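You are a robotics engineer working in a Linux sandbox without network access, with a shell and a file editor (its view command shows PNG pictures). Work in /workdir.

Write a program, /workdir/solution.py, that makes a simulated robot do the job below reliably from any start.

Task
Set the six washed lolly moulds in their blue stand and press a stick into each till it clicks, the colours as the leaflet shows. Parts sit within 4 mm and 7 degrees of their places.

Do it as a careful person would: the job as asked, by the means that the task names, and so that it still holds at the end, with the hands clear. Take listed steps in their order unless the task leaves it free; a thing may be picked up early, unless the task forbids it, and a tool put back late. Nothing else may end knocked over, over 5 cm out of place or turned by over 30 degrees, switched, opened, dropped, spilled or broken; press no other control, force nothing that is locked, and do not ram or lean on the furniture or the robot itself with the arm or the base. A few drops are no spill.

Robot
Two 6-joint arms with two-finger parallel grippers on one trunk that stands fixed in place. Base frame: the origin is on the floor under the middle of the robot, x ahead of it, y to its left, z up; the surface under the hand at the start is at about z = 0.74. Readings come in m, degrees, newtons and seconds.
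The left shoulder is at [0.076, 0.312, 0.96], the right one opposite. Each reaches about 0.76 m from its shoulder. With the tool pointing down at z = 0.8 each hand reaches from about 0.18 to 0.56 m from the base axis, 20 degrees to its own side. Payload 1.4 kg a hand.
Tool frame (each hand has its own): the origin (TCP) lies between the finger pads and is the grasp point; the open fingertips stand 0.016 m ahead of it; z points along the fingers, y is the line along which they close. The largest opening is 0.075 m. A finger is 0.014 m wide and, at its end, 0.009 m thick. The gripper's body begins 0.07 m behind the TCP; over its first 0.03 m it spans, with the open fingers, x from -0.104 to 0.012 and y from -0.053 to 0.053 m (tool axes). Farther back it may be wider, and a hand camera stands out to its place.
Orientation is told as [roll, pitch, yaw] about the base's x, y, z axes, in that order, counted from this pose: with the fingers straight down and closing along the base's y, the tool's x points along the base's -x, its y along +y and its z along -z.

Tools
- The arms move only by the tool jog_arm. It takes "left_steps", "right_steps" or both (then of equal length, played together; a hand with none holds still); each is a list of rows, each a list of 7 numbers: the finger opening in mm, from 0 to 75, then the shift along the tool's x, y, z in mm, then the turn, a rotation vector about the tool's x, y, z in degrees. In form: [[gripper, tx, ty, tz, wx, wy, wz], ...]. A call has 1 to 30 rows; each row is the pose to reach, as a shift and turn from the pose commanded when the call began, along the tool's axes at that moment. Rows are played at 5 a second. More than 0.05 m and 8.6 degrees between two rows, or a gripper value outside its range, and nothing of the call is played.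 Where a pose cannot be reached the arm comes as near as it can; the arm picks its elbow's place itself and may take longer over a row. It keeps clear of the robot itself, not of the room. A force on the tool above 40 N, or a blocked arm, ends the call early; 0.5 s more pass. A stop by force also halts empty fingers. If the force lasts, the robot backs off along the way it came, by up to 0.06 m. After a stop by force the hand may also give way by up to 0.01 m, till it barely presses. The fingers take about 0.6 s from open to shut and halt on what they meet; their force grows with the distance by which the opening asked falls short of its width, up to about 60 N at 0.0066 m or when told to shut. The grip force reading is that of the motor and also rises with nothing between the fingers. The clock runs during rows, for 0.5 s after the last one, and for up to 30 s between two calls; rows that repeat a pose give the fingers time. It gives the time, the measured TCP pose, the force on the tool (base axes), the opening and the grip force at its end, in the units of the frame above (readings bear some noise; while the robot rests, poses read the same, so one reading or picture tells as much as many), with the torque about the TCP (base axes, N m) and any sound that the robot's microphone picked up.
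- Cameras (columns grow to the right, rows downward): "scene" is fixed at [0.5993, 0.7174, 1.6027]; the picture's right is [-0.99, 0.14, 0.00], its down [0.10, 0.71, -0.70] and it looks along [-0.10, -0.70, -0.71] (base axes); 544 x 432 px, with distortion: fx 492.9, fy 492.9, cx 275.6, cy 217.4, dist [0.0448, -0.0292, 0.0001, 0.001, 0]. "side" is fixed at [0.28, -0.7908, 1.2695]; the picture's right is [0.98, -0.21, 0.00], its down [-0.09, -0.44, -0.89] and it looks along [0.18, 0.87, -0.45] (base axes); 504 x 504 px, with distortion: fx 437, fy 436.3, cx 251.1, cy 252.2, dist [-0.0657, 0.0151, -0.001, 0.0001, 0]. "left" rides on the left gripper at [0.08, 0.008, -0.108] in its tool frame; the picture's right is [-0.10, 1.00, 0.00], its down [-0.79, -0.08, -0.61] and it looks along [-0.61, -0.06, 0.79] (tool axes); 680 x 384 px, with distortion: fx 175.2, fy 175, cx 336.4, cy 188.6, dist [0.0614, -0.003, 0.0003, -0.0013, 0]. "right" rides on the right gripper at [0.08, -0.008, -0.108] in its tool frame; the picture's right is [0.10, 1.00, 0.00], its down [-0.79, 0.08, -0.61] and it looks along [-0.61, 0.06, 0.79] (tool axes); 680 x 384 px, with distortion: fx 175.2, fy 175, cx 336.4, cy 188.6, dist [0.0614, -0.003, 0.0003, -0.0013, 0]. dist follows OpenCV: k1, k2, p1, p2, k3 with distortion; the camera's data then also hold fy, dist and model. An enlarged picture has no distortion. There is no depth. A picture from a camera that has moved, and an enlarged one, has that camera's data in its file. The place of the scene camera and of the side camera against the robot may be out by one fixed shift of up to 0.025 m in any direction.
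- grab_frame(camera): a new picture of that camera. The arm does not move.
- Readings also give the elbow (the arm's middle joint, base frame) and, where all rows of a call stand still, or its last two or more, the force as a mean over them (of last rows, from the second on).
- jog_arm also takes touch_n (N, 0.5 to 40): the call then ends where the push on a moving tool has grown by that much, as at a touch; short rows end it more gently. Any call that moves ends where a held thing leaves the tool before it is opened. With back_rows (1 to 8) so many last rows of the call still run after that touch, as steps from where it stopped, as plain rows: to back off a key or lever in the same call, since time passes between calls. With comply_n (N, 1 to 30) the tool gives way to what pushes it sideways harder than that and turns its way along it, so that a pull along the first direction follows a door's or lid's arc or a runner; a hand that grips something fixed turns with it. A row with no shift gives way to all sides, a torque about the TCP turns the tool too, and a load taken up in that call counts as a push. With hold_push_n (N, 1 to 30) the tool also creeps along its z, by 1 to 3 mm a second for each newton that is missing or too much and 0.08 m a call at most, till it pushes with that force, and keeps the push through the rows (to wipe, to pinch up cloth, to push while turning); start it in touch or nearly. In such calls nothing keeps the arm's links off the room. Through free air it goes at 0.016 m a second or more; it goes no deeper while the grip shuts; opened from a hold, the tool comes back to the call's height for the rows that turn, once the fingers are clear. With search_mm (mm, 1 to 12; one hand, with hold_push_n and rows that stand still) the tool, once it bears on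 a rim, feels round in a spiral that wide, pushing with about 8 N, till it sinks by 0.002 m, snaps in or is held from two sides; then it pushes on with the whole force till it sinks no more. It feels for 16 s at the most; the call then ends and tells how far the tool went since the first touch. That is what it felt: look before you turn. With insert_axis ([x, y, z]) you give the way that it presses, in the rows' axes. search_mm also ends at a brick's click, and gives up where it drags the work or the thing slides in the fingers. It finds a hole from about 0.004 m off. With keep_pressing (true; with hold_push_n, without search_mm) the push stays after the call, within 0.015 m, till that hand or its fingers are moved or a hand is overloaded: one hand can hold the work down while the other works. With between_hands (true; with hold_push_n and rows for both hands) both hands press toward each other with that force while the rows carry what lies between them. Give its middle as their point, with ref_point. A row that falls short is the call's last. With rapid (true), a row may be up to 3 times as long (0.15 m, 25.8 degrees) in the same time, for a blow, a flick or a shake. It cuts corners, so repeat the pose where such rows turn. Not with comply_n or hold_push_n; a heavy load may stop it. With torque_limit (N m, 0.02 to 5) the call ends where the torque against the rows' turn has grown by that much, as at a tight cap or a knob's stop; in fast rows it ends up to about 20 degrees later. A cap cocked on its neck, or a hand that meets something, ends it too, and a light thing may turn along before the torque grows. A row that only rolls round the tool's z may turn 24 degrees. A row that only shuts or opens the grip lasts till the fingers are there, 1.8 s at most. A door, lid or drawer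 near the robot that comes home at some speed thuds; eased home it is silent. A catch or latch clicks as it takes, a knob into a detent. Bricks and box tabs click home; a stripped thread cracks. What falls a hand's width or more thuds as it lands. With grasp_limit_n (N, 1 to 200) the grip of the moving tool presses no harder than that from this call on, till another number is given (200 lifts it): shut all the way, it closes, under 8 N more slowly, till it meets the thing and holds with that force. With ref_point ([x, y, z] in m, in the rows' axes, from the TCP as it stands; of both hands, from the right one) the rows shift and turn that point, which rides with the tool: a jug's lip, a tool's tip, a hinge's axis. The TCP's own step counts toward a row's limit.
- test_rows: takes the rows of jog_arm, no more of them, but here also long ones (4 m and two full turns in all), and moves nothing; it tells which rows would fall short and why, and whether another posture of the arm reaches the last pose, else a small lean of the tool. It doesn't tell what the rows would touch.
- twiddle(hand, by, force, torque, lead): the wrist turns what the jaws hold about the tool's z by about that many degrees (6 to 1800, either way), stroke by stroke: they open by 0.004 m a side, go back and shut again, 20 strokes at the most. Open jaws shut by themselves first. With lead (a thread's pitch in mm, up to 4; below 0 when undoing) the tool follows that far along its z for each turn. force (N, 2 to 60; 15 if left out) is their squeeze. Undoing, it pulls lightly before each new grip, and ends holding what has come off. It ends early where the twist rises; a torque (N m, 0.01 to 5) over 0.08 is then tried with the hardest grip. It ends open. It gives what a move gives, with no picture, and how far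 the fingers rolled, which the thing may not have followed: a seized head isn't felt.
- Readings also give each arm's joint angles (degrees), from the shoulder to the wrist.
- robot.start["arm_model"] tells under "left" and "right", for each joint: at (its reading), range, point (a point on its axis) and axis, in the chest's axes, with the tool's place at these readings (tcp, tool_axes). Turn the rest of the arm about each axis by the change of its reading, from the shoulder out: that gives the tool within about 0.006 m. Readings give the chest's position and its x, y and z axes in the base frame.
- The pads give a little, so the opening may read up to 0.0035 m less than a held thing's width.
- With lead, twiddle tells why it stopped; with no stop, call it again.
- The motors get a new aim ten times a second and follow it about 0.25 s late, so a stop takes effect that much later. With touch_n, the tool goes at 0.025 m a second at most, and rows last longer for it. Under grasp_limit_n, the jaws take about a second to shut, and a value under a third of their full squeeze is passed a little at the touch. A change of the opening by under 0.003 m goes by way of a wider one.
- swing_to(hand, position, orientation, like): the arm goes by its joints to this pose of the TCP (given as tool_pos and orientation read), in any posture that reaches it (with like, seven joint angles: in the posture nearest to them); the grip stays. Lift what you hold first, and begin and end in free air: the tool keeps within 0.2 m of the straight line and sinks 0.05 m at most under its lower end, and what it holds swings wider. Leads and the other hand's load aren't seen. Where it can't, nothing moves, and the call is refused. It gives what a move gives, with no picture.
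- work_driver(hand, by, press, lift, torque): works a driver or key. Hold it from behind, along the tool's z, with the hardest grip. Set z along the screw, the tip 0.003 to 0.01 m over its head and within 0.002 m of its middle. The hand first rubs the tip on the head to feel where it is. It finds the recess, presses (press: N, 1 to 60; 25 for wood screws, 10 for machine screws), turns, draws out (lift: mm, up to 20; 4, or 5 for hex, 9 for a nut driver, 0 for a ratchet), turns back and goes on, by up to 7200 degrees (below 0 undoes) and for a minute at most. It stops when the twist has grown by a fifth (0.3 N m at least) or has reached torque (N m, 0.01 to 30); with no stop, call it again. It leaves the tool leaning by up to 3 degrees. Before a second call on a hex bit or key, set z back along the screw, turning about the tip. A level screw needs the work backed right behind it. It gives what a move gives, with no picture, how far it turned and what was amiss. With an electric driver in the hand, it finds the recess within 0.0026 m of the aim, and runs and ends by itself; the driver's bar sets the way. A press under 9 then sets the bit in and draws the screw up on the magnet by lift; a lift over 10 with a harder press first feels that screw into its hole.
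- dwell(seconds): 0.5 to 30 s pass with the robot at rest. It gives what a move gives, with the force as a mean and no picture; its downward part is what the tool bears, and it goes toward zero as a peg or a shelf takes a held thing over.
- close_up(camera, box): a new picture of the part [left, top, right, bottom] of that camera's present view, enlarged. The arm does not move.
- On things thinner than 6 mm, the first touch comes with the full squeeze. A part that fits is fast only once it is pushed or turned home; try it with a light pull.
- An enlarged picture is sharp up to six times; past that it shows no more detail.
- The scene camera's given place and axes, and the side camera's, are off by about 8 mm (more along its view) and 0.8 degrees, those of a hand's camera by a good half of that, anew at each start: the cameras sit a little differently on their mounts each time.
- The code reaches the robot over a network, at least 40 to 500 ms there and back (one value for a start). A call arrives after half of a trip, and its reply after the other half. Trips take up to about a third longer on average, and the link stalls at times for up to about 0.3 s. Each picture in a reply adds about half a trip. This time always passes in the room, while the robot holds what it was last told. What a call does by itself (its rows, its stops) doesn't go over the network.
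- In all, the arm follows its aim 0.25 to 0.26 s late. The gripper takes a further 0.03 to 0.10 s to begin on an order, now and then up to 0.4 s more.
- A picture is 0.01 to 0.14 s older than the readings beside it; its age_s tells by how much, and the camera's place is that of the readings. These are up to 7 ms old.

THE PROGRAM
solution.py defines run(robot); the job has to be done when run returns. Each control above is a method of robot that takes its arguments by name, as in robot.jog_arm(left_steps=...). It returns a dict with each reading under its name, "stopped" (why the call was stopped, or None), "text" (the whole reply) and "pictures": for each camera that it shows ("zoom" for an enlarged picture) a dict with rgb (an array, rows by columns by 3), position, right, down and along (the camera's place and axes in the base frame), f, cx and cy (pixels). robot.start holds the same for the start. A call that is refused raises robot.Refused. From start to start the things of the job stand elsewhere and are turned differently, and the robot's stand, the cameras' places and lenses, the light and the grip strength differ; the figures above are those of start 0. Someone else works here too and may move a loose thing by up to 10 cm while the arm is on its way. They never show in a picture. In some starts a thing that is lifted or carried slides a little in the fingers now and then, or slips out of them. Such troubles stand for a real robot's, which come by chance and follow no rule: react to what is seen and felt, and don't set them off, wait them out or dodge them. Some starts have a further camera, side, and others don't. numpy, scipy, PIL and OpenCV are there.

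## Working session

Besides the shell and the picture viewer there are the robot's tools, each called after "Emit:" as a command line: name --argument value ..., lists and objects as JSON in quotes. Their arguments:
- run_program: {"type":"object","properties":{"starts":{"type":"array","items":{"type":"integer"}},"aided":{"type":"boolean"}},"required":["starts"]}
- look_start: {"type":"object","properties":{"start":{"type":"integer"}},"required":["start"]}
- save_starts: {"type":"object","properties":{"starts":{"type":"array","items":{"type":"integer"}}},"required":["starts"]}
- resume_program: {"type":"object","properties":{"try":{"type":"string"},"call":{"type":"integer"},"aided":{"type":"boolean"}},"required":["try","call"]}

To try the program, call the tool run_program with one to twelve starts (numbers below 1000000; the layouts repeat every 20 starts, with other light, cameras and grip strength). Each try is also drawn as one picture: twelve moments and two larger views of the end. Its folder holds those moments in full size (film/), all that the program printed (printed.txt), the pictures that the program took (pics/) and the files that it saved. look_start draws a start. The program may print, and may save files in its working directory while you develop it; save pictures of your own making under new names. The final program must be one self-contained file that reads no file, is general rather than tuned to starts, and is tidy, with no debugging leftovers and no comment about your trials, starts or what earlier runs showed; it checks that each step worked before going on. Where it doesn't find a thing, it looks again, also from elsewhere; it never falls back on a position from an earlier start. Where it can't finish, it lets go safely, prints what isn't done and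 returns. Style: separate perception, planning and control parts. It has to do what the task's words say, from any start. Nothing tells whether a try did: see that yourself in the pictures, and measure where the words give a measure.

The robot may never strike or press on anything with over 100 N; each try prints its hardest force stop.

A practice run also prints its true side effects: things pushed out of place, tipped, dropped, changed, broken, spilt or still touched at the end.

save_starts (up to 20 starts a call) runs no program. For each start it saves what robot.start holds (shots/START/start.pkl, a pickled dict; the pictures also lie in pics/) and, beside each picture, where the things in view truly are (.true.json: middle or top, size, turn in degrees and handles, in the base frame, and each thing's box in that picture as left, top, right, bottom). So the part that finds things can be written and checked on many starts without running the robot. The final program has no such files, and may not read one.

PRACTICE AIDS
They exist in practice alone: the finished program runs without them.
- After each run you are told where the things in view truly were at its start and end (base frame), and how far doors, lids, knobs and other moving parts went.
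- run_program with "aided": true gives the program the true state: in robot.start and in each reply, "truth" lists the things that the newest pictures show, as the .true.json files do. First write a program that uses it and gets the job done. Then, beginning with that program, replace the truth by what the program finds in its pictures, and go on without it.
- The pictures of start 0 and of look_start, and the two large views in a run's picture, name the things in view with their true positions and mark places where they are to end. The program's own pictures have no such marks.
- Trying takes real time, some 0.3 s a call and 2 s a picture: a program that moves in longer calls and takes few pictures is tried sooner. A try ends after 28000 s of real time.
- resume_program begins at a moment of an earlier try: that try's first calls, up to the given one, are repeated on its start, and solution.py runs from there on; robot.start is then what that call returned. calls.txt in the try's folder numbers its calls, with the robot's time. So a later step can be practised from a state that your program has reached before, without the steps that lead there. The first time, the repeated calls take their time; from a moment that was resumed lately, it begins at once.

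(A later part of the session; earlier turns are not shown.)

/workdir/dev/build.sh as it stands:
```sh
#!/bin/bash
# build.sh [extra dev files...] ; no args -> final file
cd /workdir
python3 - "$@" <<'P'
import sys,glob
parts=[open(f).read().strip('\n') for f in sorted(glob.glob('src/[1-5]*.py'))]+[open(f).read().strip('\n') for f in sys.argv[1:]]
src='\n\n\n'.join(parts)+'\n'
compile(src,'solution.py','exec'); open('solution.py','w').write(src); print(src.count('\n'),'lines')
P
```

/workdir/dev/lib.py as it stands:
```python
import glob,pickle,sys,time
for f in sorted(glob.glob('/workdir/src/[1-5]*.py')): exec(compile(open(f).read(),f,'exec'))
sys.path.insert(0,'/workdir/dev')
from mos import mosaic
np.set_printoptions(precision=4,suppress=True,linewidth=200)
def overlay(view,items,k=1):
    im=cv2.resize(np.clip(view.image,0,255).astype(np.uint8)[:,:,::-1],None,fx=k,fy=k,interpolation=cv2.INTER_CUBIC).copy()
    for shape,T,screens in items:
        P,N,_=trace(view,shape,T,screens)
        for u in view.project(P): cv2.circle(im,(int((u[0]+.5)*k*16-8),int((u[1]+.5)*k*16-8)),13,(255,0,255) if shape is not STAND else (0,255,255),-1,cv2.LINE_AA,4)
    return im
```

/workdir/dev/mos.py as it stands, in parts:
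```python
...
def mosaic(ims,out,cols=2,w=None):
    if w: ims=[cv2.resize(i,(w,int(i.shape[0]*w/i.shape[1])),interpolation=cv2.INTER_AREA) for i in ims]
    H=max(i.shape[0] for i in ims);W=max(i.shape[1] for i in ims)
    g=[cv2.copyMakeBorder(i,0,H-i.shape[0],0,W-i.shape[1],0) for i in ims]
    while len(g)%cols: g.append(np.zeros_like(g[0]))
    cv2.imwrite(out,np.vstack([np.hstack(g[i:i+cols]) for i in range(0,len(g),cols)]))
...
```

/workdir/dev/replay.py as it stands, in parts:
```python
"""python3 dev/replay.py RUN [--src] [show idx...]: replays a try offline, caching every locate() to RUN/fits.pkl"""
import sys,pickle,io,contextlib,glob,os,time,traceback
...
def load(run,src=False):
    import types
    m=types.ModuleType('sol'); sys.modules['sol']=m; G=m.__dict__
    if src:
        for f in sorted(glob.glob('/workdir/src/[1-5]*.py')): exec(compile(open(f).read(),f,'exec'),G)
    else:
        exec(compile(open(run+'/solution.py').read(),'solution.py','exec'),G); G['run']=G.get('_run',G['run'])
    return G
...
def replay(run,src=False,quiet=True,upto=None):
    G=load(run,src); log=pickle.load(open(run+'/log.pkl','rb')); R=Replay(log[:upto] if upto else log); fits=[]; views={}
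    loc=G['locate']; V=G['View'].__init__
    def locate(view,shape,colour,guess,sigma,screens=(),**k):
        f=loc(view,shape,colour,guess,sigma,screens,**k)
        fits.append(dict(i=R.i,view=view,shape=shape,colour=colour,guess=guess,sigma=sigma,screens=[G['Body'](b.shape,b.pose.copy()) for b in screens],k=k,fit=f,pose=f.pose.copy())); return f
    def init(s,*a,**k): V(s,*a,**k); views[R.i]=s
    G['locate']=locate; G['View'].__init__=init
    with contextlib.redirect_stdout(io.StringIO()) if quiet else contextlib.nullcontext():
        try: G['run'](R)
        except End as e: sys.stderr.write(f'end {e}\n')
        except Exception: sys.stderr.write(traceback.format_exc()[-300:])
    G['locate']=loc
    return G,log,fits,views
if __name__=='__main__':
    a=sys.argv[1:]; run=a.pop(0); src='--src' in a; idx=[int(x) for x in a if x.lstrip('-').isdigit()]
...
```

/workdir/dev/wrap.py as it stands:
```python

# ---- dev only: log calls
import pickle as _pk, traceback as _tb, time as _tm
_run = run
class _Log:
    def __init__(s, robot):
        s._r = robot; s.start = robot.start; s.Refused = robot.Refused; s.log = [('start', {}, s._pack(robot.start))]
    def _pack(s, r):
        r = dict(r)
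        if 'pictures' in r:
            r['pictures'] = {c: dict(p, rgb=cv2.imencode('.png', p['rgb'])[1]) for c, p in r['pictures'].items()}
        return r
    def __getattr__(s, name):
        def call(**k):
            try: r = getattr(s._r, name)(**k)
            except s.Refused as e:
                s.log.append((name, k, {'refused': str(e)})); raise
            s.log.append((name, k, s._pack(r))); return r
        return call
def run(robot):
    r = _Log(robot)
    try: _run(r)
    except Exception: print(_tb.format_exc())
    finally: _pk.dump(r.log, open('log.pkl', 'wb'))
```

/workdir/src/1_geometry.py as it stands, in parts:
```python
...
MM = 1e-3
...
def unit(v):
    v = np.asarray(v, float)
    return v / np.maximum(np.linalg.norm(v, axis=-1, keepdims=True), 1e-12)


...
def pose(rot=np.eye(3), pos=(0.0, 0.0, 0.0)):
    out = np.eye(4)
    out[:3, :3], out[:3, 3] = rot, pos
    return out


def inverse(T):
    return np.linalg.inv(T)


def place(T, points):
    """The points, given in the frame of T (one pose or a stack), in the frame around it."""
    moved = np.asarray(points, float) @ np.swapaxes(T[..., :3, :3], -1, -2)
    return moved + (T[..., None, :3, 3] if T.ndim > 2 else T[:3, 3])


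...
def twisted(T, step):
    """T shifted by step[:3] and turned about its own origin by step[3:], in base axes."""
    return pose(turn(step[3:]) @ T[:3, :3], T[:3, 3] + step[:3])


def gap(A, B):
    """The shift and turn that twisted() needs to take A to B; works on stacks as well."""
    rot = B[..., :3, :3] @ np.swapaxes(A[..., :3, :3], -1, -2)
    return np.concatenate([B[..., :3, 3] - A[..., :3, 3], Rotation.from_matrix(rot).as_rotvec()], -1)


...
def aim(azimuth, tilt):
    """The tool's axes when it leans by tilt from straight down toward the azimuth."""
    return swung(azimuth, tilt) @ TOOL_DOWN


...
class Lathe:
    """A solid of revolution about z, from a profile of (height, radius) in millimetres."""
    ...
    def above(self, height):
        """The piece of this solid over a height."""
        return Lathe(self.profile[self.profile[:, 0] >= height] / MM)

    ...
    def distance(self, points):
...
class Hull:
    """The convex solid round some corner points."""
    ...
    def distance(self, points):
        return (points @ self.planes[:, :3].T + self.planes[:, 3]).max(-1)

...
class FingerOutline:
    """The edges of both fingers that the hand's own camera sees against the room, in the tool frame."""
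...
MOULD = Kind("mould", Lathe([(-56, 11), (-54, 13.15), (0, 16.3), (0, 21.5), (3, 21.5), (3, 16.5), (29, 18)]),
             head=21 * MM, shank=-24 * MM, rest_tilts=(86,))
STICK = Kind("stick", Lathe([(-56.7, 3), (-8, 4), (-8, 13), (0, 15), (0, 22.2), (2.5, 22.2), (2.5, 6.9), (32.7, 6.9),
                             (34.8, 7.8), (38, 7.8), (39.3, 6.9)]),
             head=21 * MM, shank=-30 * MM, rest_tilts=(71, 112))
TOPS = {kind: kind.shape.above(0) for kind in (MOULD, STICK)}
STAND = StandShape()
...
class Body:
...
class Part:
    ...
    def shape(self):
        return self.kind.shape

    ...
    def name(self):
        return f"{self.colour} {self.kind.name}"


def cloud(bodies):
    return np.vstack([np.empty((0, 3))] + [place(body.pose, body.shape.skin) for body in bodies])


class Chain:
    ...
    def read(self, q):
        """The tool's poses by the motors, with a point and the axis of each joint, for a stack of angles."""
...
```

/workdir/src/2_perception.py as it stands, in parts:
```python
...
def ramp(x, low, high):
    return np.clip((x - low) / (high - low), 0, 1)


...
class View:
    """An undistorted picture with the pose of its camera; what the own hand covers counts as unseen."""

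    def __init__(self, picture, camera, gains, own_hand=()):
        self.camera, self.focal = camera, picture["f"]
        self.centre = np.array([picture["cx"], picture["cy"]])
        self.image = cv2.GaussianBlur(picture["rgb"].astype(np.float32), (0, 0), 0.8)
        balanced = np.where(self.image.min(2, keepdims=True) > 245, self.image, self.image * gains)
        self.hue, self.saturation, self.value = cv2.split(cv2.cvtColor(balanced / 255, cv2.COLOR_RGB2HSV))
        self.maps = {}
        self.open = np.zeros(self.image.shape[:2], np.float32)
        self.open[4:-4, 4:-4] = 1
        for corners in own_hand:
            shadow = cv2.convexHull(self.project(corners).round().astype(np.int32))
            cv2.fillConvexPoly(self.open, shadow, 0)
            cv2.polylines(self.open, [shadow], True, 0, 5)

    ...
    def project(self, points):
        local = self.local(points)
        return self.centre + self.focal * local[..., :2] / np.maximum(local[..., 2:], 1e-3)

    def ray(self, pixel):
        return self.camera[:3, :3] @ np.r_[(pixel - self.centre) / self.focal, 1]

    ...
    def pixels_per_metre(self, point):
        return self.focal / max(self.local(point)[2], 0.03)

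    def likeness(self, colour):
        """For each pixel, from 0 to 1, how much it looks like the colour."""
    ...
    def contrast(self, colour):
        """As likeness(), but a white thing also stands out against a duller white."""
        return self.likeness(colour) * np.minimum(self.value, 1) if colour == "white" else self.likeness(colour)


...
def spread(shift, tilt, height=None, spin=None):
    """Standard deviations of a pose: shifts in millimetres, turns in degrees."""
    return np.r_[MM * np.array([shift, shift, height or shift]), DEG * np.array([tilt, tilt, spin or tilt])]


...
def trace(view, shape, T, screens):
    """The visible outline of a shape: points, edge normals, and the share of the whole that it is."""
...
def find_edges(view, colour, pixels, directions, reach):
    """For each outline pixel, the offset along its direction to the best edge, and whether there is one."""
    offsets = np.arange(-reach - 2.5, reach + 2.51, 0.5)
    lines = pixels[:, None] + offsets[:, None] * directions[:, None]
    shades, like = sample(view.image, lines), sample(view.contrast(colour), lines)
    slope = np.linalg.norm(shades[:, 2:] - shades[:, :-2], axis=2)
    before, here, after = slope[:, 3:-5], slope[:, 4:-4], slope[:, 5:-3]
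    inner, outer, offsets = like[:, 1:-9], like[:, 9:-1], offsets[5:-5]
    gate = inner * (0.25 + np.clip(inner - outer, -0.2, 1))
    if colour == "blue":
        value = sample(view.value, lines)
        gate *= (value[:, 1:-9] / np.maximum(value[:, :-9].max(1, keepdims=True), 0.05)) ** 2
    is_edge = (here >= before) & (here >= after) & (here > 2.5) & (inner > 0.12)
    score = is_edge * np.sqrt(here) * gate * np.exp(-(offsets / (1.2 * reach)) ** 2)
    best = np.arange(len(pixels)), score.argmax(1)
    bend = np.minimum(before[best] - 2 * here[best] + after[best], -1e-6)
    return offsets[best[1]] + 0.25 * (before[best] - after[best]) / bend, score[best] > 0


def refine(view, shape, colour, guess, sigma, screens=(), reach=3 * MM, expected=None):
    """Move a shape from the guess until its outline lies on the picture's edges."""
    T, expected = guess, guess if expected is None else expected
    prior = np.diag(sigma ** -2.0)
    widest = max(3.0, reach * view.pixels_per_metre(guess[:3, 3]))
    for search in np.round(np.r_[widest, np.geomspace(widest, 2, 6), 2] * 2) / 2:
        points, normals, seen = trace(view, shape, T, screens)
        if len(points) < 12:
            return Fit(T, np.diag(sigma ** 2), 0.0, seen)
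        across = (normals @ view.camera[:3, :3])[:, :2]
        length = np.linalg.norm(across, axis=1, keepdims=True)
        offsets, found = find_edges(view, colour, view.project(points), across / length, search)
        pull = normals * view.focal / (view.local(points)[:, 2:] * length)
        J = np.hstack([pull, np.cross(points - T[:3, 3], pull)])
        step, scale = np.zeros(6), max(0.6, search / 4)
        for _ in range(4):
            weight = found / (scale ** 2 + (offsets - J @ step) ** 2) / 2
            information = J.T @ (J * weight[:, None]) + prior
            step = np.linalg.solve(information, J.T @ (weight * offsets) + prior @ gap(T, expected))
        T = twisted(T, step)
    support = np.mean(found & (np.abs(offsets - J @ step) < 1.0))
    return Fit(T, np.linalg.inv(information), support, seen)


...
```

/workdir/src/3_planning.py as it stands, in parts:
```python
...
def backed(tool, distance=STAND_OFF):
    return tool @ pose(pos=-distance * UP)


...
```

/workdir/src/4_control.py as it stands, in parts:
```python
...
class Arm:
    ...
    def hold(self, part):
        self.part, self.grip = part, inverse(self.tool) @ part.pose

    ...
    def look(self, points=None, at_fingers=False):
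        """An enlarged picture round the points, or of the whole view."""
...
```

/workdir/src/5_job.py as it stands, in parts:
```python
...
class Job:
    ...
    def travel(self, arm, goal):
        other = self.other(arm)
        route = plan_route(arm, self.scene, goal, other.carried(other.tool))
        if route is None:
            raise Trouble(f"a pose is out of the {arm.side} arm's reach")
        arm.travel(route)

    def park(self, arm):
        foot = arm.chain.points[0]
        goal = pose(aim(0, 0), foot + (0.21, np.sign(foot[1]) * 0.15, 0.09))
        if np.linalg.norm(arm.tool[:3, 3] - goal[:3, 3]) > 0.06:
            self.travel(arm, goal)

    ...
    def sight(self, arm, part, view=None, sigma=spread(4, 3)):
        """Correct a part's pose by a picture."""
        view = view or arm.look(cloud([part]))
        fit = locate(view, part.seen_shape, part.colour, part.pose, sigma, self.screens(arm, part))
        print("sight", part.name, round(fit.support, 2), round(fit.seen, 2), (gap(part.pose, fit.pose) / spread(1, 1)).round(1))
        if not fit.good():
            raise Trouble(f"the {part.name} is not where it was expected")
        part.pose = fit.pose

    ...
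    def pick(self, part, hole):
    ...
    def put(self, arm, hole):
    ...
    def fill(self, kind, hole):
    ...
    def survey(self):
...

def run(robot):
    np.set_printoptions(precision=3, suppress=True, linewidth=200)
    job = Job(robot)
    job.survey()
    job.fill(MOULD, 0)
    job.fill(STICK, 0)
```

View /workdir/view/a.png

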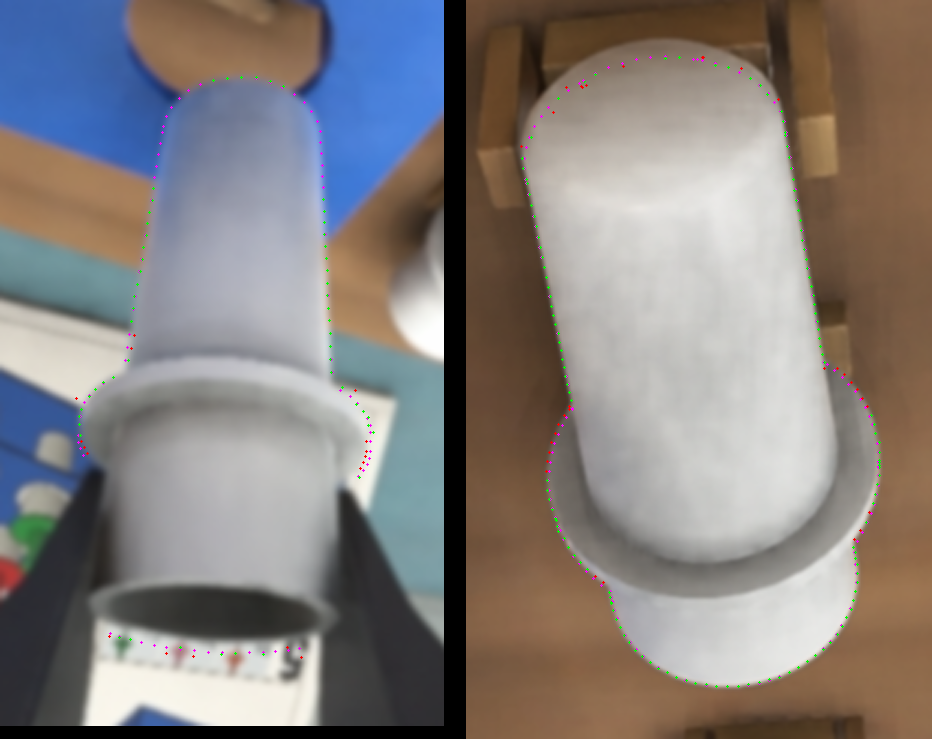

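```bash
cd /workdir && python3 - <<'E'
s=open('src/2_perception.py').read()
s=s.replace('''        """As likeness(), but a white thing also stands out against a duller white."""
        return self.likeness(colour) * np.minimum(self.value, 1) if colour == "white" else self.likeness(colour)''',
'''        """As likeness(), but a white thing still stands out where it is shaded or tinted by its neighbours."""
        return self.paleness if colour == "white" else self.likeness(colour)''')
s=s.replace('''        self.maps = {}
''','''        self.paleness = np.minimum(balanced.min(2) / 255, 1) * ramp(self.saturation, 0.75, 0.25)
        self.maps = {}
''')
s=s.replace('''    gate = inner * (0.25 + np.clip(inner - outer, -0.2, 1))
''','''    gate = ramp(inner, 0.04, 0.3) * (0.25 + np.clip((inner - outer) / (inner + outer + 0.1), -0.15, 1))
''')
s=s.replace("(here > 2.5) & (inner > 0.12)","(here > 2.5)")
s=s.replace('''    support = np.mean(found & (np.abs(offsets - J @ step) < 1.0))''','''    support = np.mean(found & (np.abs(offsets - J @ step) < max(1.0, 0.4 * MM * view.pixels_per_metre(T[:3, 3]))))''')
open('src/2_perception.py','w').write(s)
s=open('dev/wrap.py').read()
s=s.replace('''def run(robot):
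    r = _Log(robot)
''','''_fits, _views, _R = [], {}, []
def _name(shape):
    for n, s in (('stand', STAND), ('mould', MOULD.shape), ('stick', STICK.shape), ('mouldtop', TOPS[MOULD]), ('sticktop', TOPS[STICK])):
        if shape is s: return n
    if isinstance(shape, FingerOutline): return ('fingers', shape.width)
    if isinstance(shape, Lathe): return ('lathe', shape.profile / MM)
    return ('hull', shape.corners)
_locate, _init, _find = locate, View.__init__, find_parts
def locate(view, shape, colour, guess, sigma, screens=(), **k):
    f = _locate(view, shape, colour, guess, sigma, screens, **k)
    _fits.append(dict(i=view._i, shape=_name(shape), colour=colour, guess=guess.copy(), sigma=sigma, k=k, screens=[(_name(b.shape), b.pose.copy()) for b in screens], pose=f.pose.copy(), support=f.support, seen=f.seen))
    return f
def find_parts(view, kind, colour, floors, screens, *a):
    parts = _find(view, kind, colour, floors, screens, *a); sc = [(_name(b.shape), b.pose.copy()) for b in screens]
    _views[view._i].setdefault('find', []).append((kind.name, colour, floors, sc))
    for p in parts: _fits.append(dict(i=view._i, shape=_name(p.seen_shape), colour=colour, guess=None, screens=sc, pose=p.pose.copy(), support=9, seen=9))
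    return parts
def _vinit(s, picture, camera, gains, own_hand=()):
    _init(s, picture, camera, gains, own_hand); s._i = len(_R[0].log) - 1
    _views[s._i] = dict(camera=camera.copy(), gains=gains, own_hand=own_hand)
View.__init__ = _vinit
_print = print
def print(*a):
    _print(f"[{len(_R[0].log) - 1}]", *a)
def run(robot):
    np.set_printoptions(precision=3, suppress=True, linewidth=200)
    r = _Log(robot); _R.append(r)
''').replace("finally: _pk.dump(r.log, open('log.pkl', 'wb'))","finally: _pk.dump(r.log, open('log.pkl', 'wb')); _pk.dump((_views, _fits), open('fits.pkl', 'wb'))")
open('dev/wrap.py','w').write(s)
E
cat > dev/show.py <<'E'
"""dev/py dev/show.py RUN [--refit] idx... : overlays of logged fits"""
exec(open('/workdir/dev/lib.py').read())
_c={}
def shape_of(n):
    if isinstance(n,str): return dict(stand=STAND,mould=MOULD.shape,stick=STICK.shape,mouldtop=TOPS[MOULD],sticktop=TOPS[STICK])[n]
    if n[0]=='fingers': return FingerOutline(n[1])
    key=n[1].tobytes()
    if key not in _c: _c[key]=Lathe(n[1]) if n[0]=='lathe' else Hull(n[1],.1)
    return _c[key]
class Run:
    def __init__(s,run):
        s.name=run; s.log=pickle.load(open(run+'/log.pkl','rb')); s.views,s.fits=pickle.load(open(run+'/fits.pkl','rb')); s._v=(None,None)
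    def pic(s,i):
        p=list(s.log[i][2]['pictures'].values())[0]; return dict(p,rgb=cv2.imdecode(p['rgb'],1))
    def view(s,i):
        if s._v[0]!=i: v=s.views[i]; s._v=(i,View(s.pic(i),v['camera'],v['gains'],v['own_hand']))
        return s._v[1]
    def screens(s,f): return [Body(shape_of(n),T) for n,T in f['screens']]
    def refit(s,f): return locate(s.view(f['i']),shape_of(f['shape']),f['colour'],f['guess'],f['sigma'],s.screens(f),**f['k'])
    def image(s,i,refit=False):
        if i not in s.views: im=s.pic(i)['rgb'][:,:,::-1].copy(); label=''
        else:
            items=[];label=''
            for f in s.fits:
                if f['i']!=i: continue
                T,su,se=f['pose'],f['support'],f['seen']
                if refit and f['guess'] is not None: r=s.refit(f); T,su,se=r.pose,r.support,r.seen
                items.append((shape_of(f['shape']),T,s.screens(f))); label+=f" {f['colour']} {su:.2f}/{se:.2f}" if su<9 else ''
            im=overlay(s.view(i),items)
        cv2.putText(im,f"{s.name.split('start')[-1]}:{i}"+label,(5,18),0,.55,(0,255,0),2); return im
if __name__=='__main__':
    a=sys.argv[1:]; ims=[]
    for x in a:
        if x.startswith('runs'): R=Run(x)
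        elif x.lstrip('-').isdigit(): i=int(x); ims.append(R.image(i if i>0 else list(R.views)[i],'--refit' in a))
    if ims: mosaic(ims,'view/a.png',2 if len(ims)<=6 else 3,w=None if len(ims)<=6 else 500)
    else: print(list(R.views))
E
sed -i 's/13,(255,0,255)/11,(255,0,255)/' dev/lib.py
cat > dev/x1.py <<'E'
def run(robot):
    job = Job(robot)
    job.survey()
    job.fill(MOULD, 0)
    job.fill(MOULD, 5)
    L, R = job.arms
    part = next(p for p in job.scene.parts if p.colour == "red")
    job.pick(part, 0)
    job.travel(R, pose(aim(60, 35), (0.45, -0.03, 0.97)))
    R.look(cloud([part])); job.sight(R, part, None, spread(3, 5)); R.hold(part)
    for az, tilt in ((-75, 65), (-50, 50)):
        job.travel(L, backed(pose(aim(az, tilt), place(part.pose, (0, 0, -0.04))), 0.05))
        L.look(cloud([part]))
        try: job.sight(L, part)
        except Trouble: pass
    job.park(L)
    job.put(R, 0)
    job.fill(STICK, 5)
    job.park(R)
E
sed -i 's/if not fit.good():/if not fit.good(0.4):/' src/5_job.py; dev/build.sh dev/x1.py dev/wrap.py
```

```text
1514 lines
```

Emit:
run_program --starts '[4]' --aided true

```text
start 4: the program ran to its end; ended at 298 s after 160 calls; force stops 0; side effects: none; picture: runs/006_start4/film.png
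truly, at the start (base frame, m): lolly mould middle [0.583, 0.325, 0.771], turned -90.0 degrees; lolly mould middle [0.583, 0.25, 0.771], turned -90.0 degrees; lolly mould middle [0.583, 0.175, 0.771], turned -90.0 degrees; lolly mould middle [0.413, 0.325, 0.771], turned -90.0 degrees; lolly mould middle [0.413, 0.25, 0.771], turned -90.0 degrees; lolly mould middle [0.413, 0.175, 0.771], turned -90.0 degrees; lolly stick middle [0.405, -0.31, 0.802], turned -90.0 degrees; lolly stick middle [0.405, -0.21, 0.802], turned -90.0 degrees; lolly stick middle [0.485, -0.31, 0.802], turned -90.0 degrees; lolly stick middle [0.565, -0.21, 0.802], turned -90.0 degrees; lolly stick middle [0.565, -0.31, 0.802], turned -90.0 degrees; lolly stick middle [0.485, -0.21, 0.802], turned -90.0 degrees
truly, at the end (base frame, m): lolly mould middle [0.583, 0.324, 0.771], turned -91.0 degrees; lolly mould middle [0.583, 0.249, 0.771], turned -91.0 degrees; lolly mould middle [0.448, -0.078, 0.803], turned 136.0 degrees; lolly mould middle [0.413, 0.324, 0.771], turned -91.0 degrees; lolly mould middle [0.413, 0.249, 0.771], turned -91.0 degrees; lolly mould middle [0.52, 0.056, 0.803], turned 108.0 degrees; lolly stick middle [0.52, 0.056, 0.838], turned -54.0 degrees; lolly stick middle [0.405, -0.21, 0.802], turned -90.0 degrees; lolly stick middle [0.485, -0.31, 0.802], turned -90.0 degrees; lolly stick middle [0.565, -0.21, 0.802], turned -90.0 degrees; lolly stick middle [0.565, -0.31, 0.802], turned -90.0 degrees; lolly stick middle [0.448, -0.078, 0.838], turned -61.0 degrees
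[-8.9 -7.1  5.1] None [] turn about the tool's z of: [110.0, -120.0]
chest position: [0.0001, 0.0, 0.96]
chest axes: [[1.0, 0.0, 0.0001], [0.0, 1.0, 0.0], [-0.0001, 0.0, 1.0]]
[131] press -7 [-2.201 -0.326  1.652 -0.193  0.727 -0.097] [-6.7 -4.9 11. ] None [] t the tool's z of: [110.0, -120.0]
chest position: [-0.0, -0.0001, 0.96]
chest axes: [[1.0, 0.0, 0.0003], [0.0, 1.0, 0.0001], [-0.0003, -0.0001, 1.0]]
[131] down [-2.201 -0.326  1.652 -0.193  0.727 -0.097] [-6.7 -4.9 11. ] None
[134] stand 0.92 0.23 [ 2.1 -0.3  0.   0.5  0.1  0.8]
[134] sight red stick 0.84 1.0 [ 0.1 -1.7  1.  -0.5 -0.1  0. ]
[134] pick orange stick right [[ 0.415  0.046 -0.908]
 [ 0.489 -0.226  0.84 ]]
[136] sight orange stick 0.93 1.0 [-2.7 -0.2  1.9  0.2  0.6 -0. ]
[140] grip 0.014 0.013800000000000002 [1.  0.3 1.4]
[143] sight orange stick 0.43 0.67 [ 2.3  0.5 -1.5 -0.9 -1.8 -0. ]
[143] stand 0.72 0.72 [-0.7  1.  -1.1 -0.4 -0.7 -0.9]
[145] sight orange stick 0.45 0.7 [ 0.8 -0.  -1.1 -1.7  1.5 -0. ]
[145] stand 0.63 0.79 [ 0.4 -0.5  0.2  0.1 -0.1 -0.1]
[151] lower [ -0.057   0.47  -13.756   0.128  -0.205  -0.024] [-1.  -0.2 -0.6]
[152] press 2 [-0.479 -0.354 -5.44  -0.243  0.382 -0.125] [ 0.7 -0.3  1.6] None [] llow a turn about the tool's z of: [120.0, -120.0]
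chest position: [0.0002, 0.0, 0.96]
chest axes: [[1.0, 0.0, 0.0], [0.0, 1.0, 0.0], [0.0, 0.0, 1.0]]
[153] press 0 [-0.575  0.056 -1.716  0.099  0.353  0.307] [-5.9 -3.2  5.5] None ['heard'] he tool's z of: [120.0, -120.0]
chest position: [0.0001, 0.0, 0.96]
chest axes: [[1.0, 0.0, 0.0001], [0.0, 1.0, 0.0], [-0.0001, 0.0, 1.0]]
heard: snap
[154] press -2 [-1.359 -1.019 -0.899 -0.014  0.523  0.008] [-6.4 -2.9  8.9] None [] a turn about the tool's z of: [120.0, -120.0]
chest position: [-0.0, 0.0, 0.96]
chest axes: [[1.0, 0.0, 0.0002], [0.0, 1.0, 0.0], [-0.0002, 0.0, 1.0]]
[155] press -4 [-2.255 -0.712 -0.091 -0.065  0.607  0.108] [-3.6 -1.4 17.8] None [] urn about the tool's z of: [120.0, -120.0]
chest position: [-0.0002, 0.0, 0.96]
chest axes: [[1.0, 0.0, 0.0004], [0.0, 1.0, 0.0], [-0.0004, 0.0, 1.0]]
[156] press -7 [-2.928 -1.384  1.427 -0.283  0.943 -0.091] [-4.7 -2.5 25.5] None [] urn about the tool's z of: [120.0, -120.0]
chest position: [-0.0003, 0.0, 0.96]
chest axes: [[1.0, 0.0, 0.0006], [0.0, 1.0, 0.0], [-0.0006, 0.0, 1.0]]
[156] down [-2.928 -1.384  1.427 -0.283  0.943 -0.091] [-4.7 -2.5 25.5] None
[159] stand 0.63 0.75 [ 1.1 -0.4  0.8 -0.  -0.1 -0.1]
[159] sight orange stick 0.55 0.96 [-0.4 -0.3  2.  -0.5  0.3  0. ]
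```

```bash
cd /workdir; grep -v '^chest\|^ \[' runs/006_start4/printed.txt | sed -n '22,75p' | cut -c1-140; dev/py dev/show.py runs/006_start4
```

```text
[39] pick white mould left [[ 0.328  0.001 -0.945]
[42] sight white mould 1.0 1.0 [ 0.8 -1.7  0.7  0.  -0.7  0.3]
[47] grip 0.0293 0.029800000000000004 [-0.6 -0.6  0. ]
[48] meet [[-0.331  0.115 -0.937]
[51] sight white mould 0.99 0.9 [ 1.5 -0.3  1.1  1.5 -0.6 -1. ]
[55] grip 0.0341 0.03507692307692308 [-7.1 -1.8 -0.2]
[60] sight white mould 0.85 0.71 [-1.9  0.4  1.7  0.  -1.7 -0. ]
[60] stand 0.86 0.33 [-0.9 -1.8 -0.1  0.7  0.7  0.9]
[62] sight white mould 0.83 0.72 [ 0.7 -0.9 -0.1  0.2  0.8  0. ]
[62] stand 0.84 0.33 [ 1.2 -2.1 -0.   0.1  0.1 -0.1]
[66] lower [  0.322   0.332 -15.626  -0.029   0.002  -0.034] [-2.3 -1.2 -1.2]
[67] down [ 0.914 -0.073 -3.446  0.041 -0.183 -0.133] [-7.5 -5.9  1.9] None
[70] stand 0.9 0.27 [-0.8  2.3  1.8 -0.5  0.1 -0.3]
[70] sight white mould 0.93 1.0 [ 1.8  0.   0.3 -0.3 -0.6 -0. ]
[70] pick white mould left [[ 0.336  0.001 -0.942]
[73] sight white mould 1.0 1.0 [ 0.9 -2.6  1.9 -0.  -0.3 -0.5]
[80] grip 0.0292 0.029800000000000004 [ 6.2 -1.5 -0.3]
[81] meet [[-0.065  0.418 -0.906]
[84] sight white mould 0.99 0.89 [ 0.8  0.2  1.2  1.1  0.  -0.1]
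[89] grip 0.0335 0.03507692307692308 [ 2.7 -0.6 -0.5]
[94] sight white mould 0.93 0.7 [-1.   0.7 -1.   0.2 -0.2 -0. ]
[94] stand 0.63 0.73 [ 0.9 -0.  -1.4 -0.1 -0.8 -0.7]
[97] lower [  0.039  -0.127 -15.601  -0.174   0.091   0.185] [-1.   0.1  2.7]
[98] down [ 0.517  0.152 -1.73  -0.176  0.095  0.185] [-0.4 -0.4  3.5] None
[101] stand 0.68 0.77 [ 0.1 -0.1  0.7 -0.1  0.2 -0.1]
[101] sight white mould 0.97 1.0 [ 0.7 -0.2  1.3  0.1  0.1 -0. ]
[101] pick red stick right [[ 0.567 -0.061 -0.821]
[103] sight red stick 0.94 1.0 [-2.4  0.9  0.6 -0.4  0.4  0. ]
[107] grip 0.0123 0.013800000000000002 [ 0.   0.6 -0.3]
[111] sight red stick 0.5 0.7 [ 2.6  1.3  0.2 -0.2 -0.6 -0. ]
[114] sight red stick 0.47 0.73 [  0.8 -11.4   4.4  -4.5  -0.5  -0.1]
[117] sight red stick 0.27 0.7 [-2.3 -3.8 -0.3 -0.3  1.2 -0.1]
[120] sight red stick 0.48 0.7 [ 1.7  0.4  0.1  0.6 -1.4 -0. ]
[120] stand 0.87 0.2 [-1.8  0.2  0.2  0.   0.3  0.3]
[126] lower [  0.666   0.41  -14.951  -0.003  -0.211  -0.012] [9.2 8.  1.2]
[127] press 2 [-0.543  0.015 -3.509 -0.138  0.172  0.04 ] [-7.5 -6.3 -0.6] None [] llow a turn about the tool's z of: [110.0, -120.0]
[128] press 0 [-1.031 -0.757 -1.064 -0.149  0.512  0.149] [-8.1 -7.  -0.1] None ['heard'] about the tool's z of: [110.0, -120.0]
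heard: snap
[129] press -2 [-1.431 -1.052 -0.567 -0.048  0.343  0.049] [-7.3 -5.6  2. ] None [] turn about the tool's z of: [110.0, -120.0]
[130] press -4 [-1.711 -0.837  0.437 -0.159  0.514 -0.151] [-8.9 -7.1  5.1] None [] turn about the tool's z of: [110.0, -120.0]
[131] press -7 [-2.201 -0.326  1.652 -0.193  0.727 -0.097] [-6.7 -4.9 11. ] None [] t the tool's z of: [110.0, -120.0]
[131] down [-2.201 -0.326  1.652 -0.193  0.727 -0.097] [-6.7 -4.9 11. ] None
[134] stand 0.92 0.23 [ 2.1 -0.3  0.   0.5  0.1  0.8]
[134] sight red stick 0.84 1.0 [ 0.1 -1.7  1.  -0.5 -0.1  0. ]
[134] pick orange stick right [[ 0.415  0.046 -0.908]
[136] sight orange stick 0.93 1.0 [-2.7 -0.2  1.9  0.2  0.6 -0. ]
[140] grip 0.014 0.013800000000000002 [1.  0.3 1.4]
[143] sight orange stick 0.43 0.67 [ 2.3  0.5 -1.5 -0.9 -1.8 -0. ]
[143] stand 0.72 0.72 [-0.7  1.  -1.1 -0.4 -0.7 -0.9]
[145] sight orange stick 0.45 0.7 [ 0.8 -0.  -1.1 -1.7  1.5 -0. ]
[145] stand 0.63 0.79 [ 0.4 -0.5  0.2  0.1 -0.1 -0.1]
[151] lower [ -0.057   0.47  -13.756   0.128  -0.205  -0.024] [-1.  -0.2 -0.6]
[152] press 2 [-0.479 -0.354 -5.44  -0.243  0.382 -0.125] [ 0.7 -0.3  1.6] None [] llow a turn about the tool's z of: [120.0, -120.0]
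[153] press 0 [-0.575  0.056 -1.716  0.099  0.353  0.307] [-5.9 -3.2  5.5] None ['heard'] he tool's z of: [120.0, -120.0]
[2, 4, 6, 7, 9, 11, 13, 15, 18, 20, 22, 23, 25, 27, 29, 31, 33, 36, 39, 42, 51, 60, 62, 70, 73, 84, 94, 101, 103, 110, 111, 113, 114, 116, 117, 120, 134, 136, 143, 145, 159]
```

```bash
cd /workdir && dev/py dev/show.py runs/006_start4 113 116 110 143 159 62
```

```text
(no output)
```

View /workdir/view/a.png

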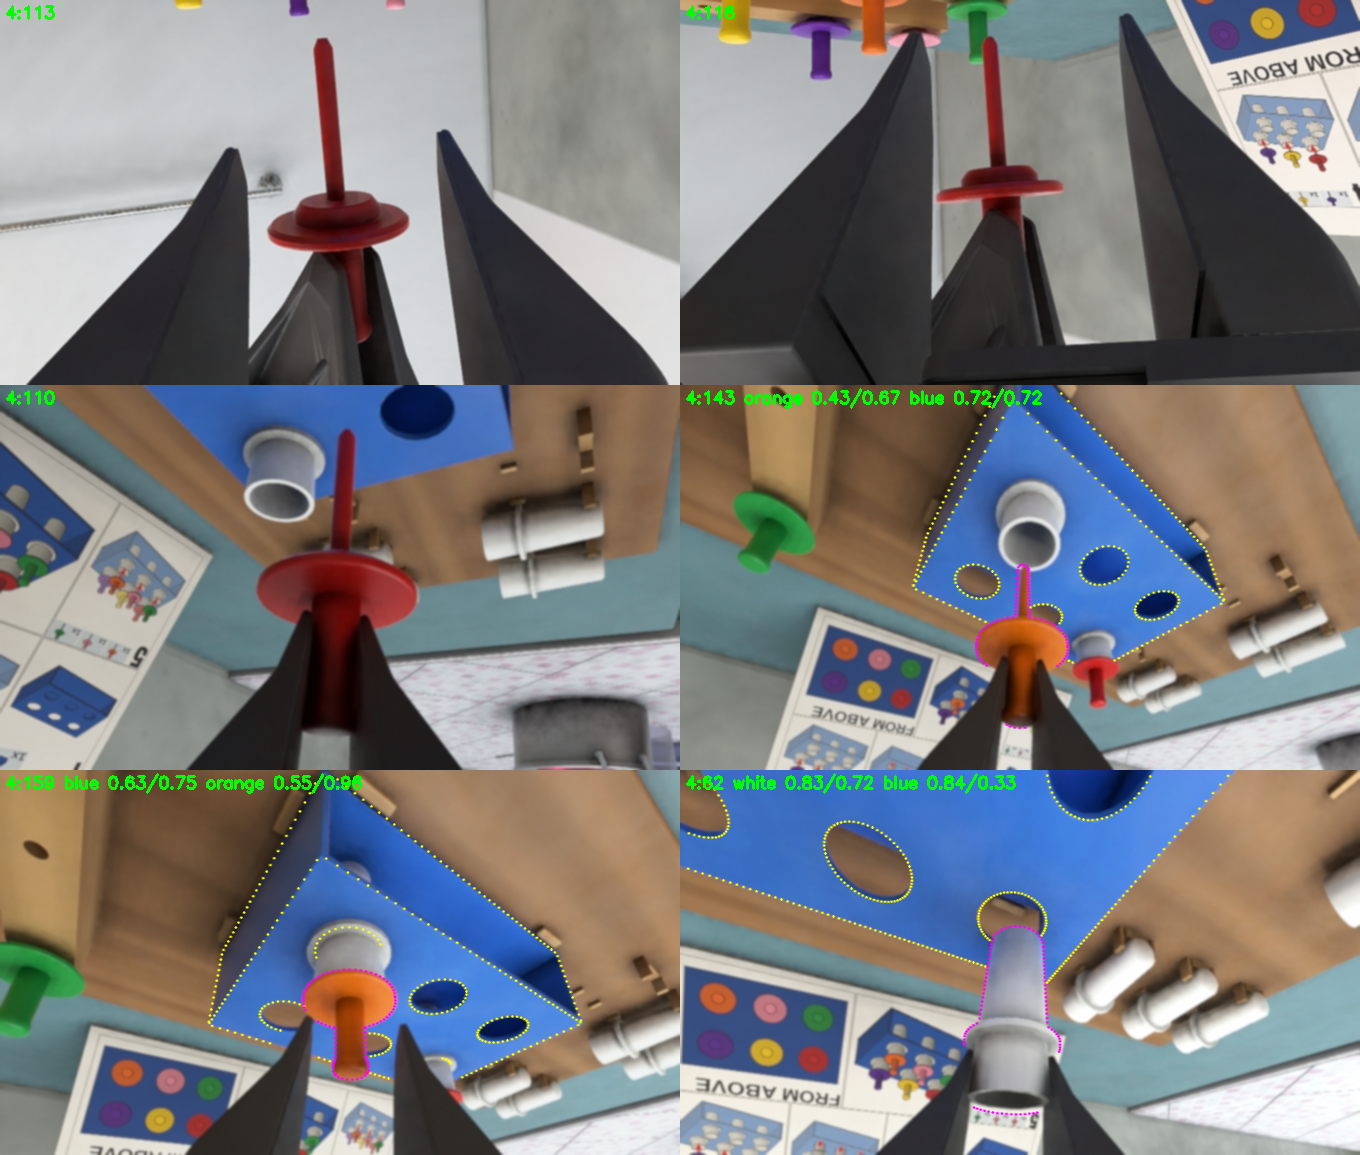

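```bash
cd /workdir && cat > dev/prof.py <<'E'
from show import *
from scipy.optimize import least_squares
R=Run('runs/006_start4')
def prof(p):
    rod,pl,pr0,pr1,dr,dt,hr,kr,k0,lo,ch=p
    return Lathe([(lo,rod-1),(lo+2,rod),(-pl,rod),(-pl,pr0),(0,pr1),(0,dr-ch),(ch,dr),(dt,dr),(dt,hr),(lo+96-k0-2,hr),(lo+96-k0,kr),(lo+96-1.3,kr),(lo+96,kr-.9)])
p=np.array([2.7,6,12.5,14,22.2,4,6.9,7.8,4.5,-55,.7])
cases=[f for f in R.fits if f['i'] in(103,111,114,117,120,136,134) and f['colour'] in('red','orange')]
T=[f['pose']@pose(pos=(0,0,-.0017)) for f in cases]; V=[R.view(f['i']) for f in cases]
def shp(f,S): return S.above(0) if f['shape']=='sticktop' else S
S=prof(p)
for k,f in enumerate(cases):
    T[k]=locate(V[k],shp(f,S),f['colour'],T[k],spread(8,4),R.screens(f),within=15*MM).pose
for it in range(4):
    S=prof(p); rays=[]
    for k,f in enumerate(cases):
        v=V[k]; P,N,_=trace(v,shp(f,S),T[k],R.screens(f)); u=v.project(P); a=unit((N@v.camera[:3,:3])[:,:2]); o,ok=find_edges(v,f['colour'],u,a,4 if it<2 else 2.5)
        d=unit(np.array([v.ray(x) for x in (u+a*o[:,None])[ok]])); r=np.linalg.norm(P[ok]-v.eye,axis=1)
        rays.append(v.eye+d[:,None]*(r[:,None]+np.linspace(-.003,.003,31))[...,None])
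    def res(x):
        S=prof(x[:11]); out=[(x[:11]-p)*.05]
        for k,f in enumerate(cases):
            Tk=twisted(T[k],x[11+6*k:17+6*k]*spread(1,1)); out+=[shp(f,S).distance(place(inverse(Tk),rays[k].reshape(-1,3))).reshape(rays[k].shape[:2]).min(1)/MM, x[11+6*k:17+6*k]*.02]
        return np.concatenate(out)
    x=least_squares(res,np.r_[p,np.zeros(6*len(cases))],loss='cauchy',f_scale=.2,diff_step=None,max_nfev=8).x
    p=x[:11]; T=[twisted(T[k],x[11+6*k:17+6*k]*spread(1,1)) for k in range(len(cases))]; print(p.round(2),np.median(np.abs(res(x))))
S=prof(p); mosaic([overlay(V[k],[(shp(f,S),T[k],R.screens(f))],2)[:,330:1030] for k,f in enumerate(cases)][:6],'view/a.png',3,w=500)
E
time dev/py dev/prof.py
```

```text
[  2.75   6.21  12.67  -9.97  22.43   2.99   6.77   7.66   5.18 -55.64   0.69] 0.15504816096648827
[  2.75   6.25  12.68  -4.45  22.45   2.55   6.75   7.65   4.88 -56.03   0.48] 0.12119911613207857
[  2.75   6.24  12.71  -4.2   22.45   2.45   6.74   7.64   4.82 -56.04   0.49] 0.06513769787574872
[  2.74   6.23  12.72  -4.2   22.45   2.45   6.74   7.63   4.83 -56.04   0.5 ] 0.06130975973025009
real	0m30.967s
user	0m29.775s
sys	0m0.788s
```

View /workdir/view/a.png

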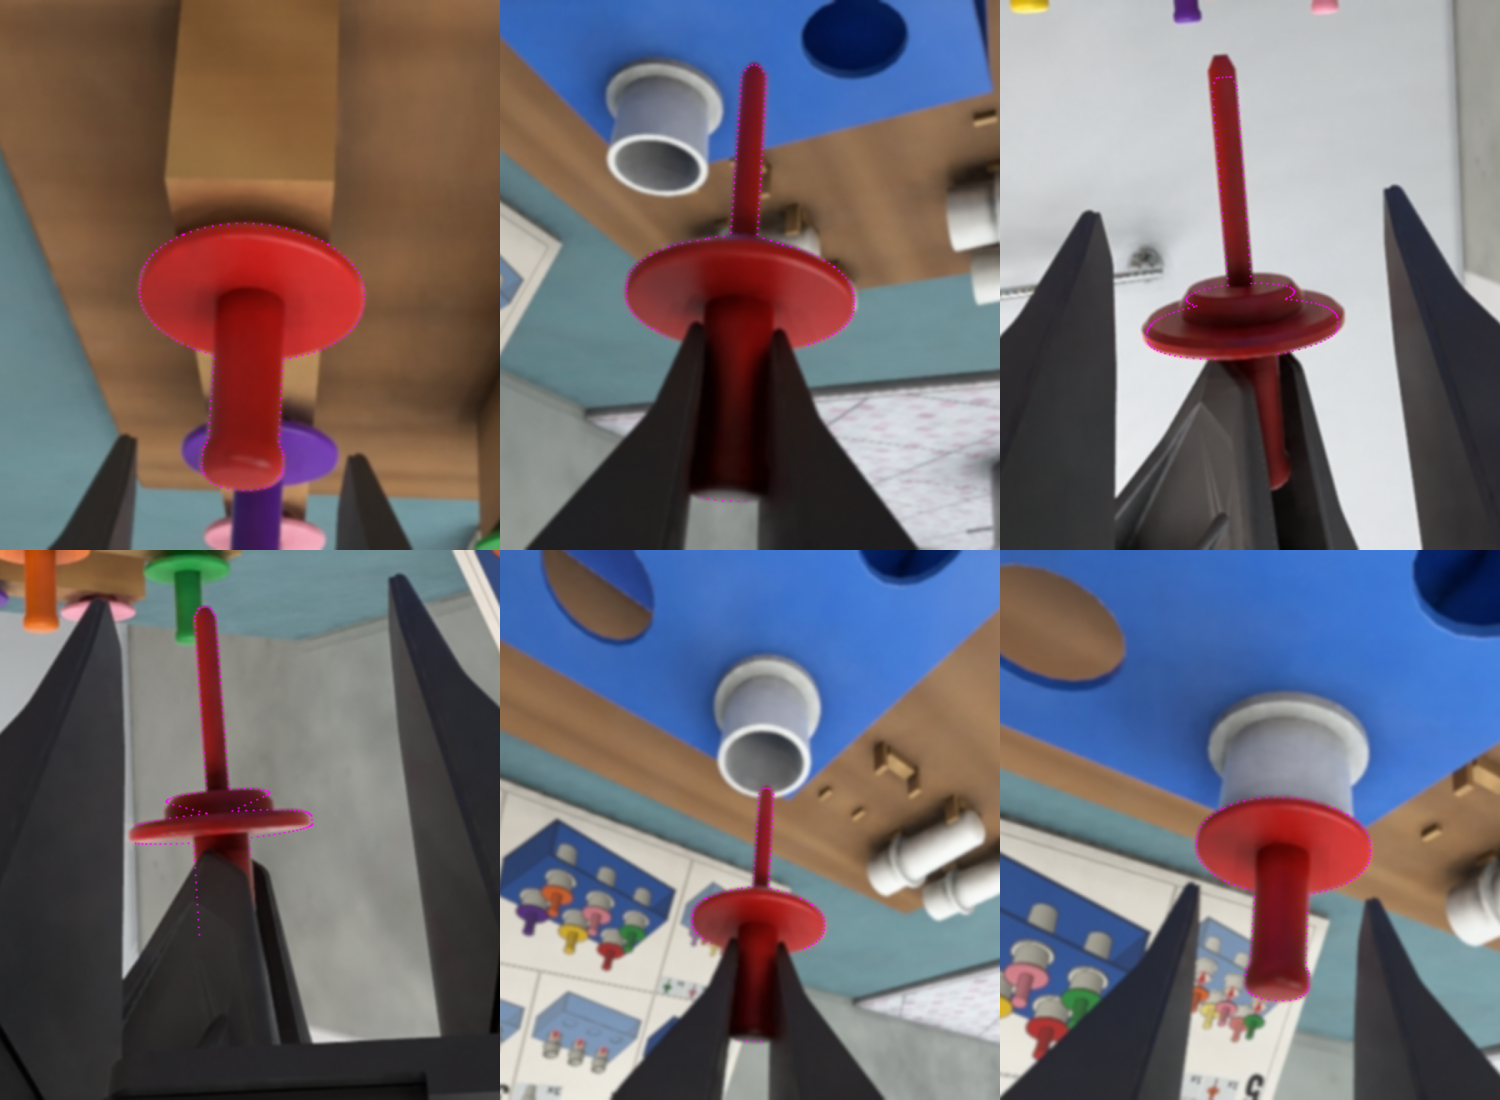

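```bash
cd /workdir && python3 - <<'E'
s=open('dev/prof.py').read()
s=s.replace("rod,pl,pr0,pr1,dr,dt,hr,kr,k0,lo,ch=p","rod,pl,pr0,pr1,dr,dt,hr,kr,k0,lo,ch=p")
s=s.replace("(lo,rod-1),(lo+2,rod),(-pl,rod),(-pl,pr0),(0,pr1)","(lo,rod-1.2),(lo+3,rod),(-pl,rod),(-pl,pr0),(-pl+2,pr1),(0,pr1)")
s=s.replace("p=np.array([2.7,6,12.5,14,22.2,4,6.9,7.8,4.5,-55,.7])","p=np.array([2.75,6.5,12.7,14,22.45,2.6,6.75,7.65,4.8,-56,.5])")
s=s.replace("T=[f['pose']@pose(pos=(0,0,-.0017)) for f in cases]","T=[f['pose'] if f['i'] not in(114,117) else cases[2]['guess'] for f in cases]")
s=s.replace("for it in range(4):","print([(gap(f['guess'],t)/spread(1,1)).round(1) for f,t in zip(cases,T)])\nfor it in range(3):")
s=s.replace("mosaic([overlay(V[k],[(shp(f,S),T[k],R.screens(f))],2)[:,330:1030] for k,f in enumerate(cases)][:6],'view/a.png',3,w=500)","mosaic([overlay(V[k],[(shp(f,S),T[k],R.screens(f))],2)[:600,420:920] for k,f in enumerate(cases)][2:4],'view/a.png',2);print([(gap(f['guess'],t)/spread(1,1)).round(1) for f,t in zip(cases,T)])")
open('dev/prof.py','w').write(s)
E
time dev/py dev/prof.py
```

```text
[array([-1.5,  0.8, -0.2, -0.4,  0.2,  0. ]), array([ 3.1,  2.4, -0.7,  0.2, -0.2,  0. ]), array([  0.7, -10.7,   4. ,  -4.8,  -0.9,  -0.1]), array([  5.9, -18.5,  -7.3,   3.9,   3. ,  -0. ]), array([ 2.2,  0.9, -0.9,  0.6,  0.3,  0. ]), array([ 1. , -1.1,  0.1, -0.4, -0.5,  0. ]), array([-1.8, -0.1,  0.8,  0.3,  0.4,  0. ])]
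[  2.75   6.07  13.1   14.06  22.46   2.43   6.75   7.65   4.84 -56.11   0.43] 0.08582563668483226
[  2.75   6.03  13.11  14.04  22.45   2.43   6.74   7.64   4.85 -56.11   0.43] 0.06402666437816557
[  2.74   6.    13.11  14.05  22.46   2.4    6.74   7.66   4.83 -56.12   0.45] 0.06333926442722285
[array([-1.5,  0.8, -0. , -0.5, -0.3,  0. ]), array([ 3.1,  2.3, -0.6,  0.3, -0.2,  0. ]), array([  0.7, -10.4,   4.1,  -4.4,  -0.7,  -0.1]), array([  5.6, -18.1,  -7.3,   4.3,   3.3,  -0. ]), array([ 2.1,  0.8, -0.8,  0.6,  0.2,  0. ]), array([ 1. , -1.1,  0.3, -0.2, -0.7, -0. ]), array([-1.8, -0.1,  1. ,  0.4,  0.1,  0. ])]
real	0m22.895s
user	0m22.188s
sys	0m0.515s
```

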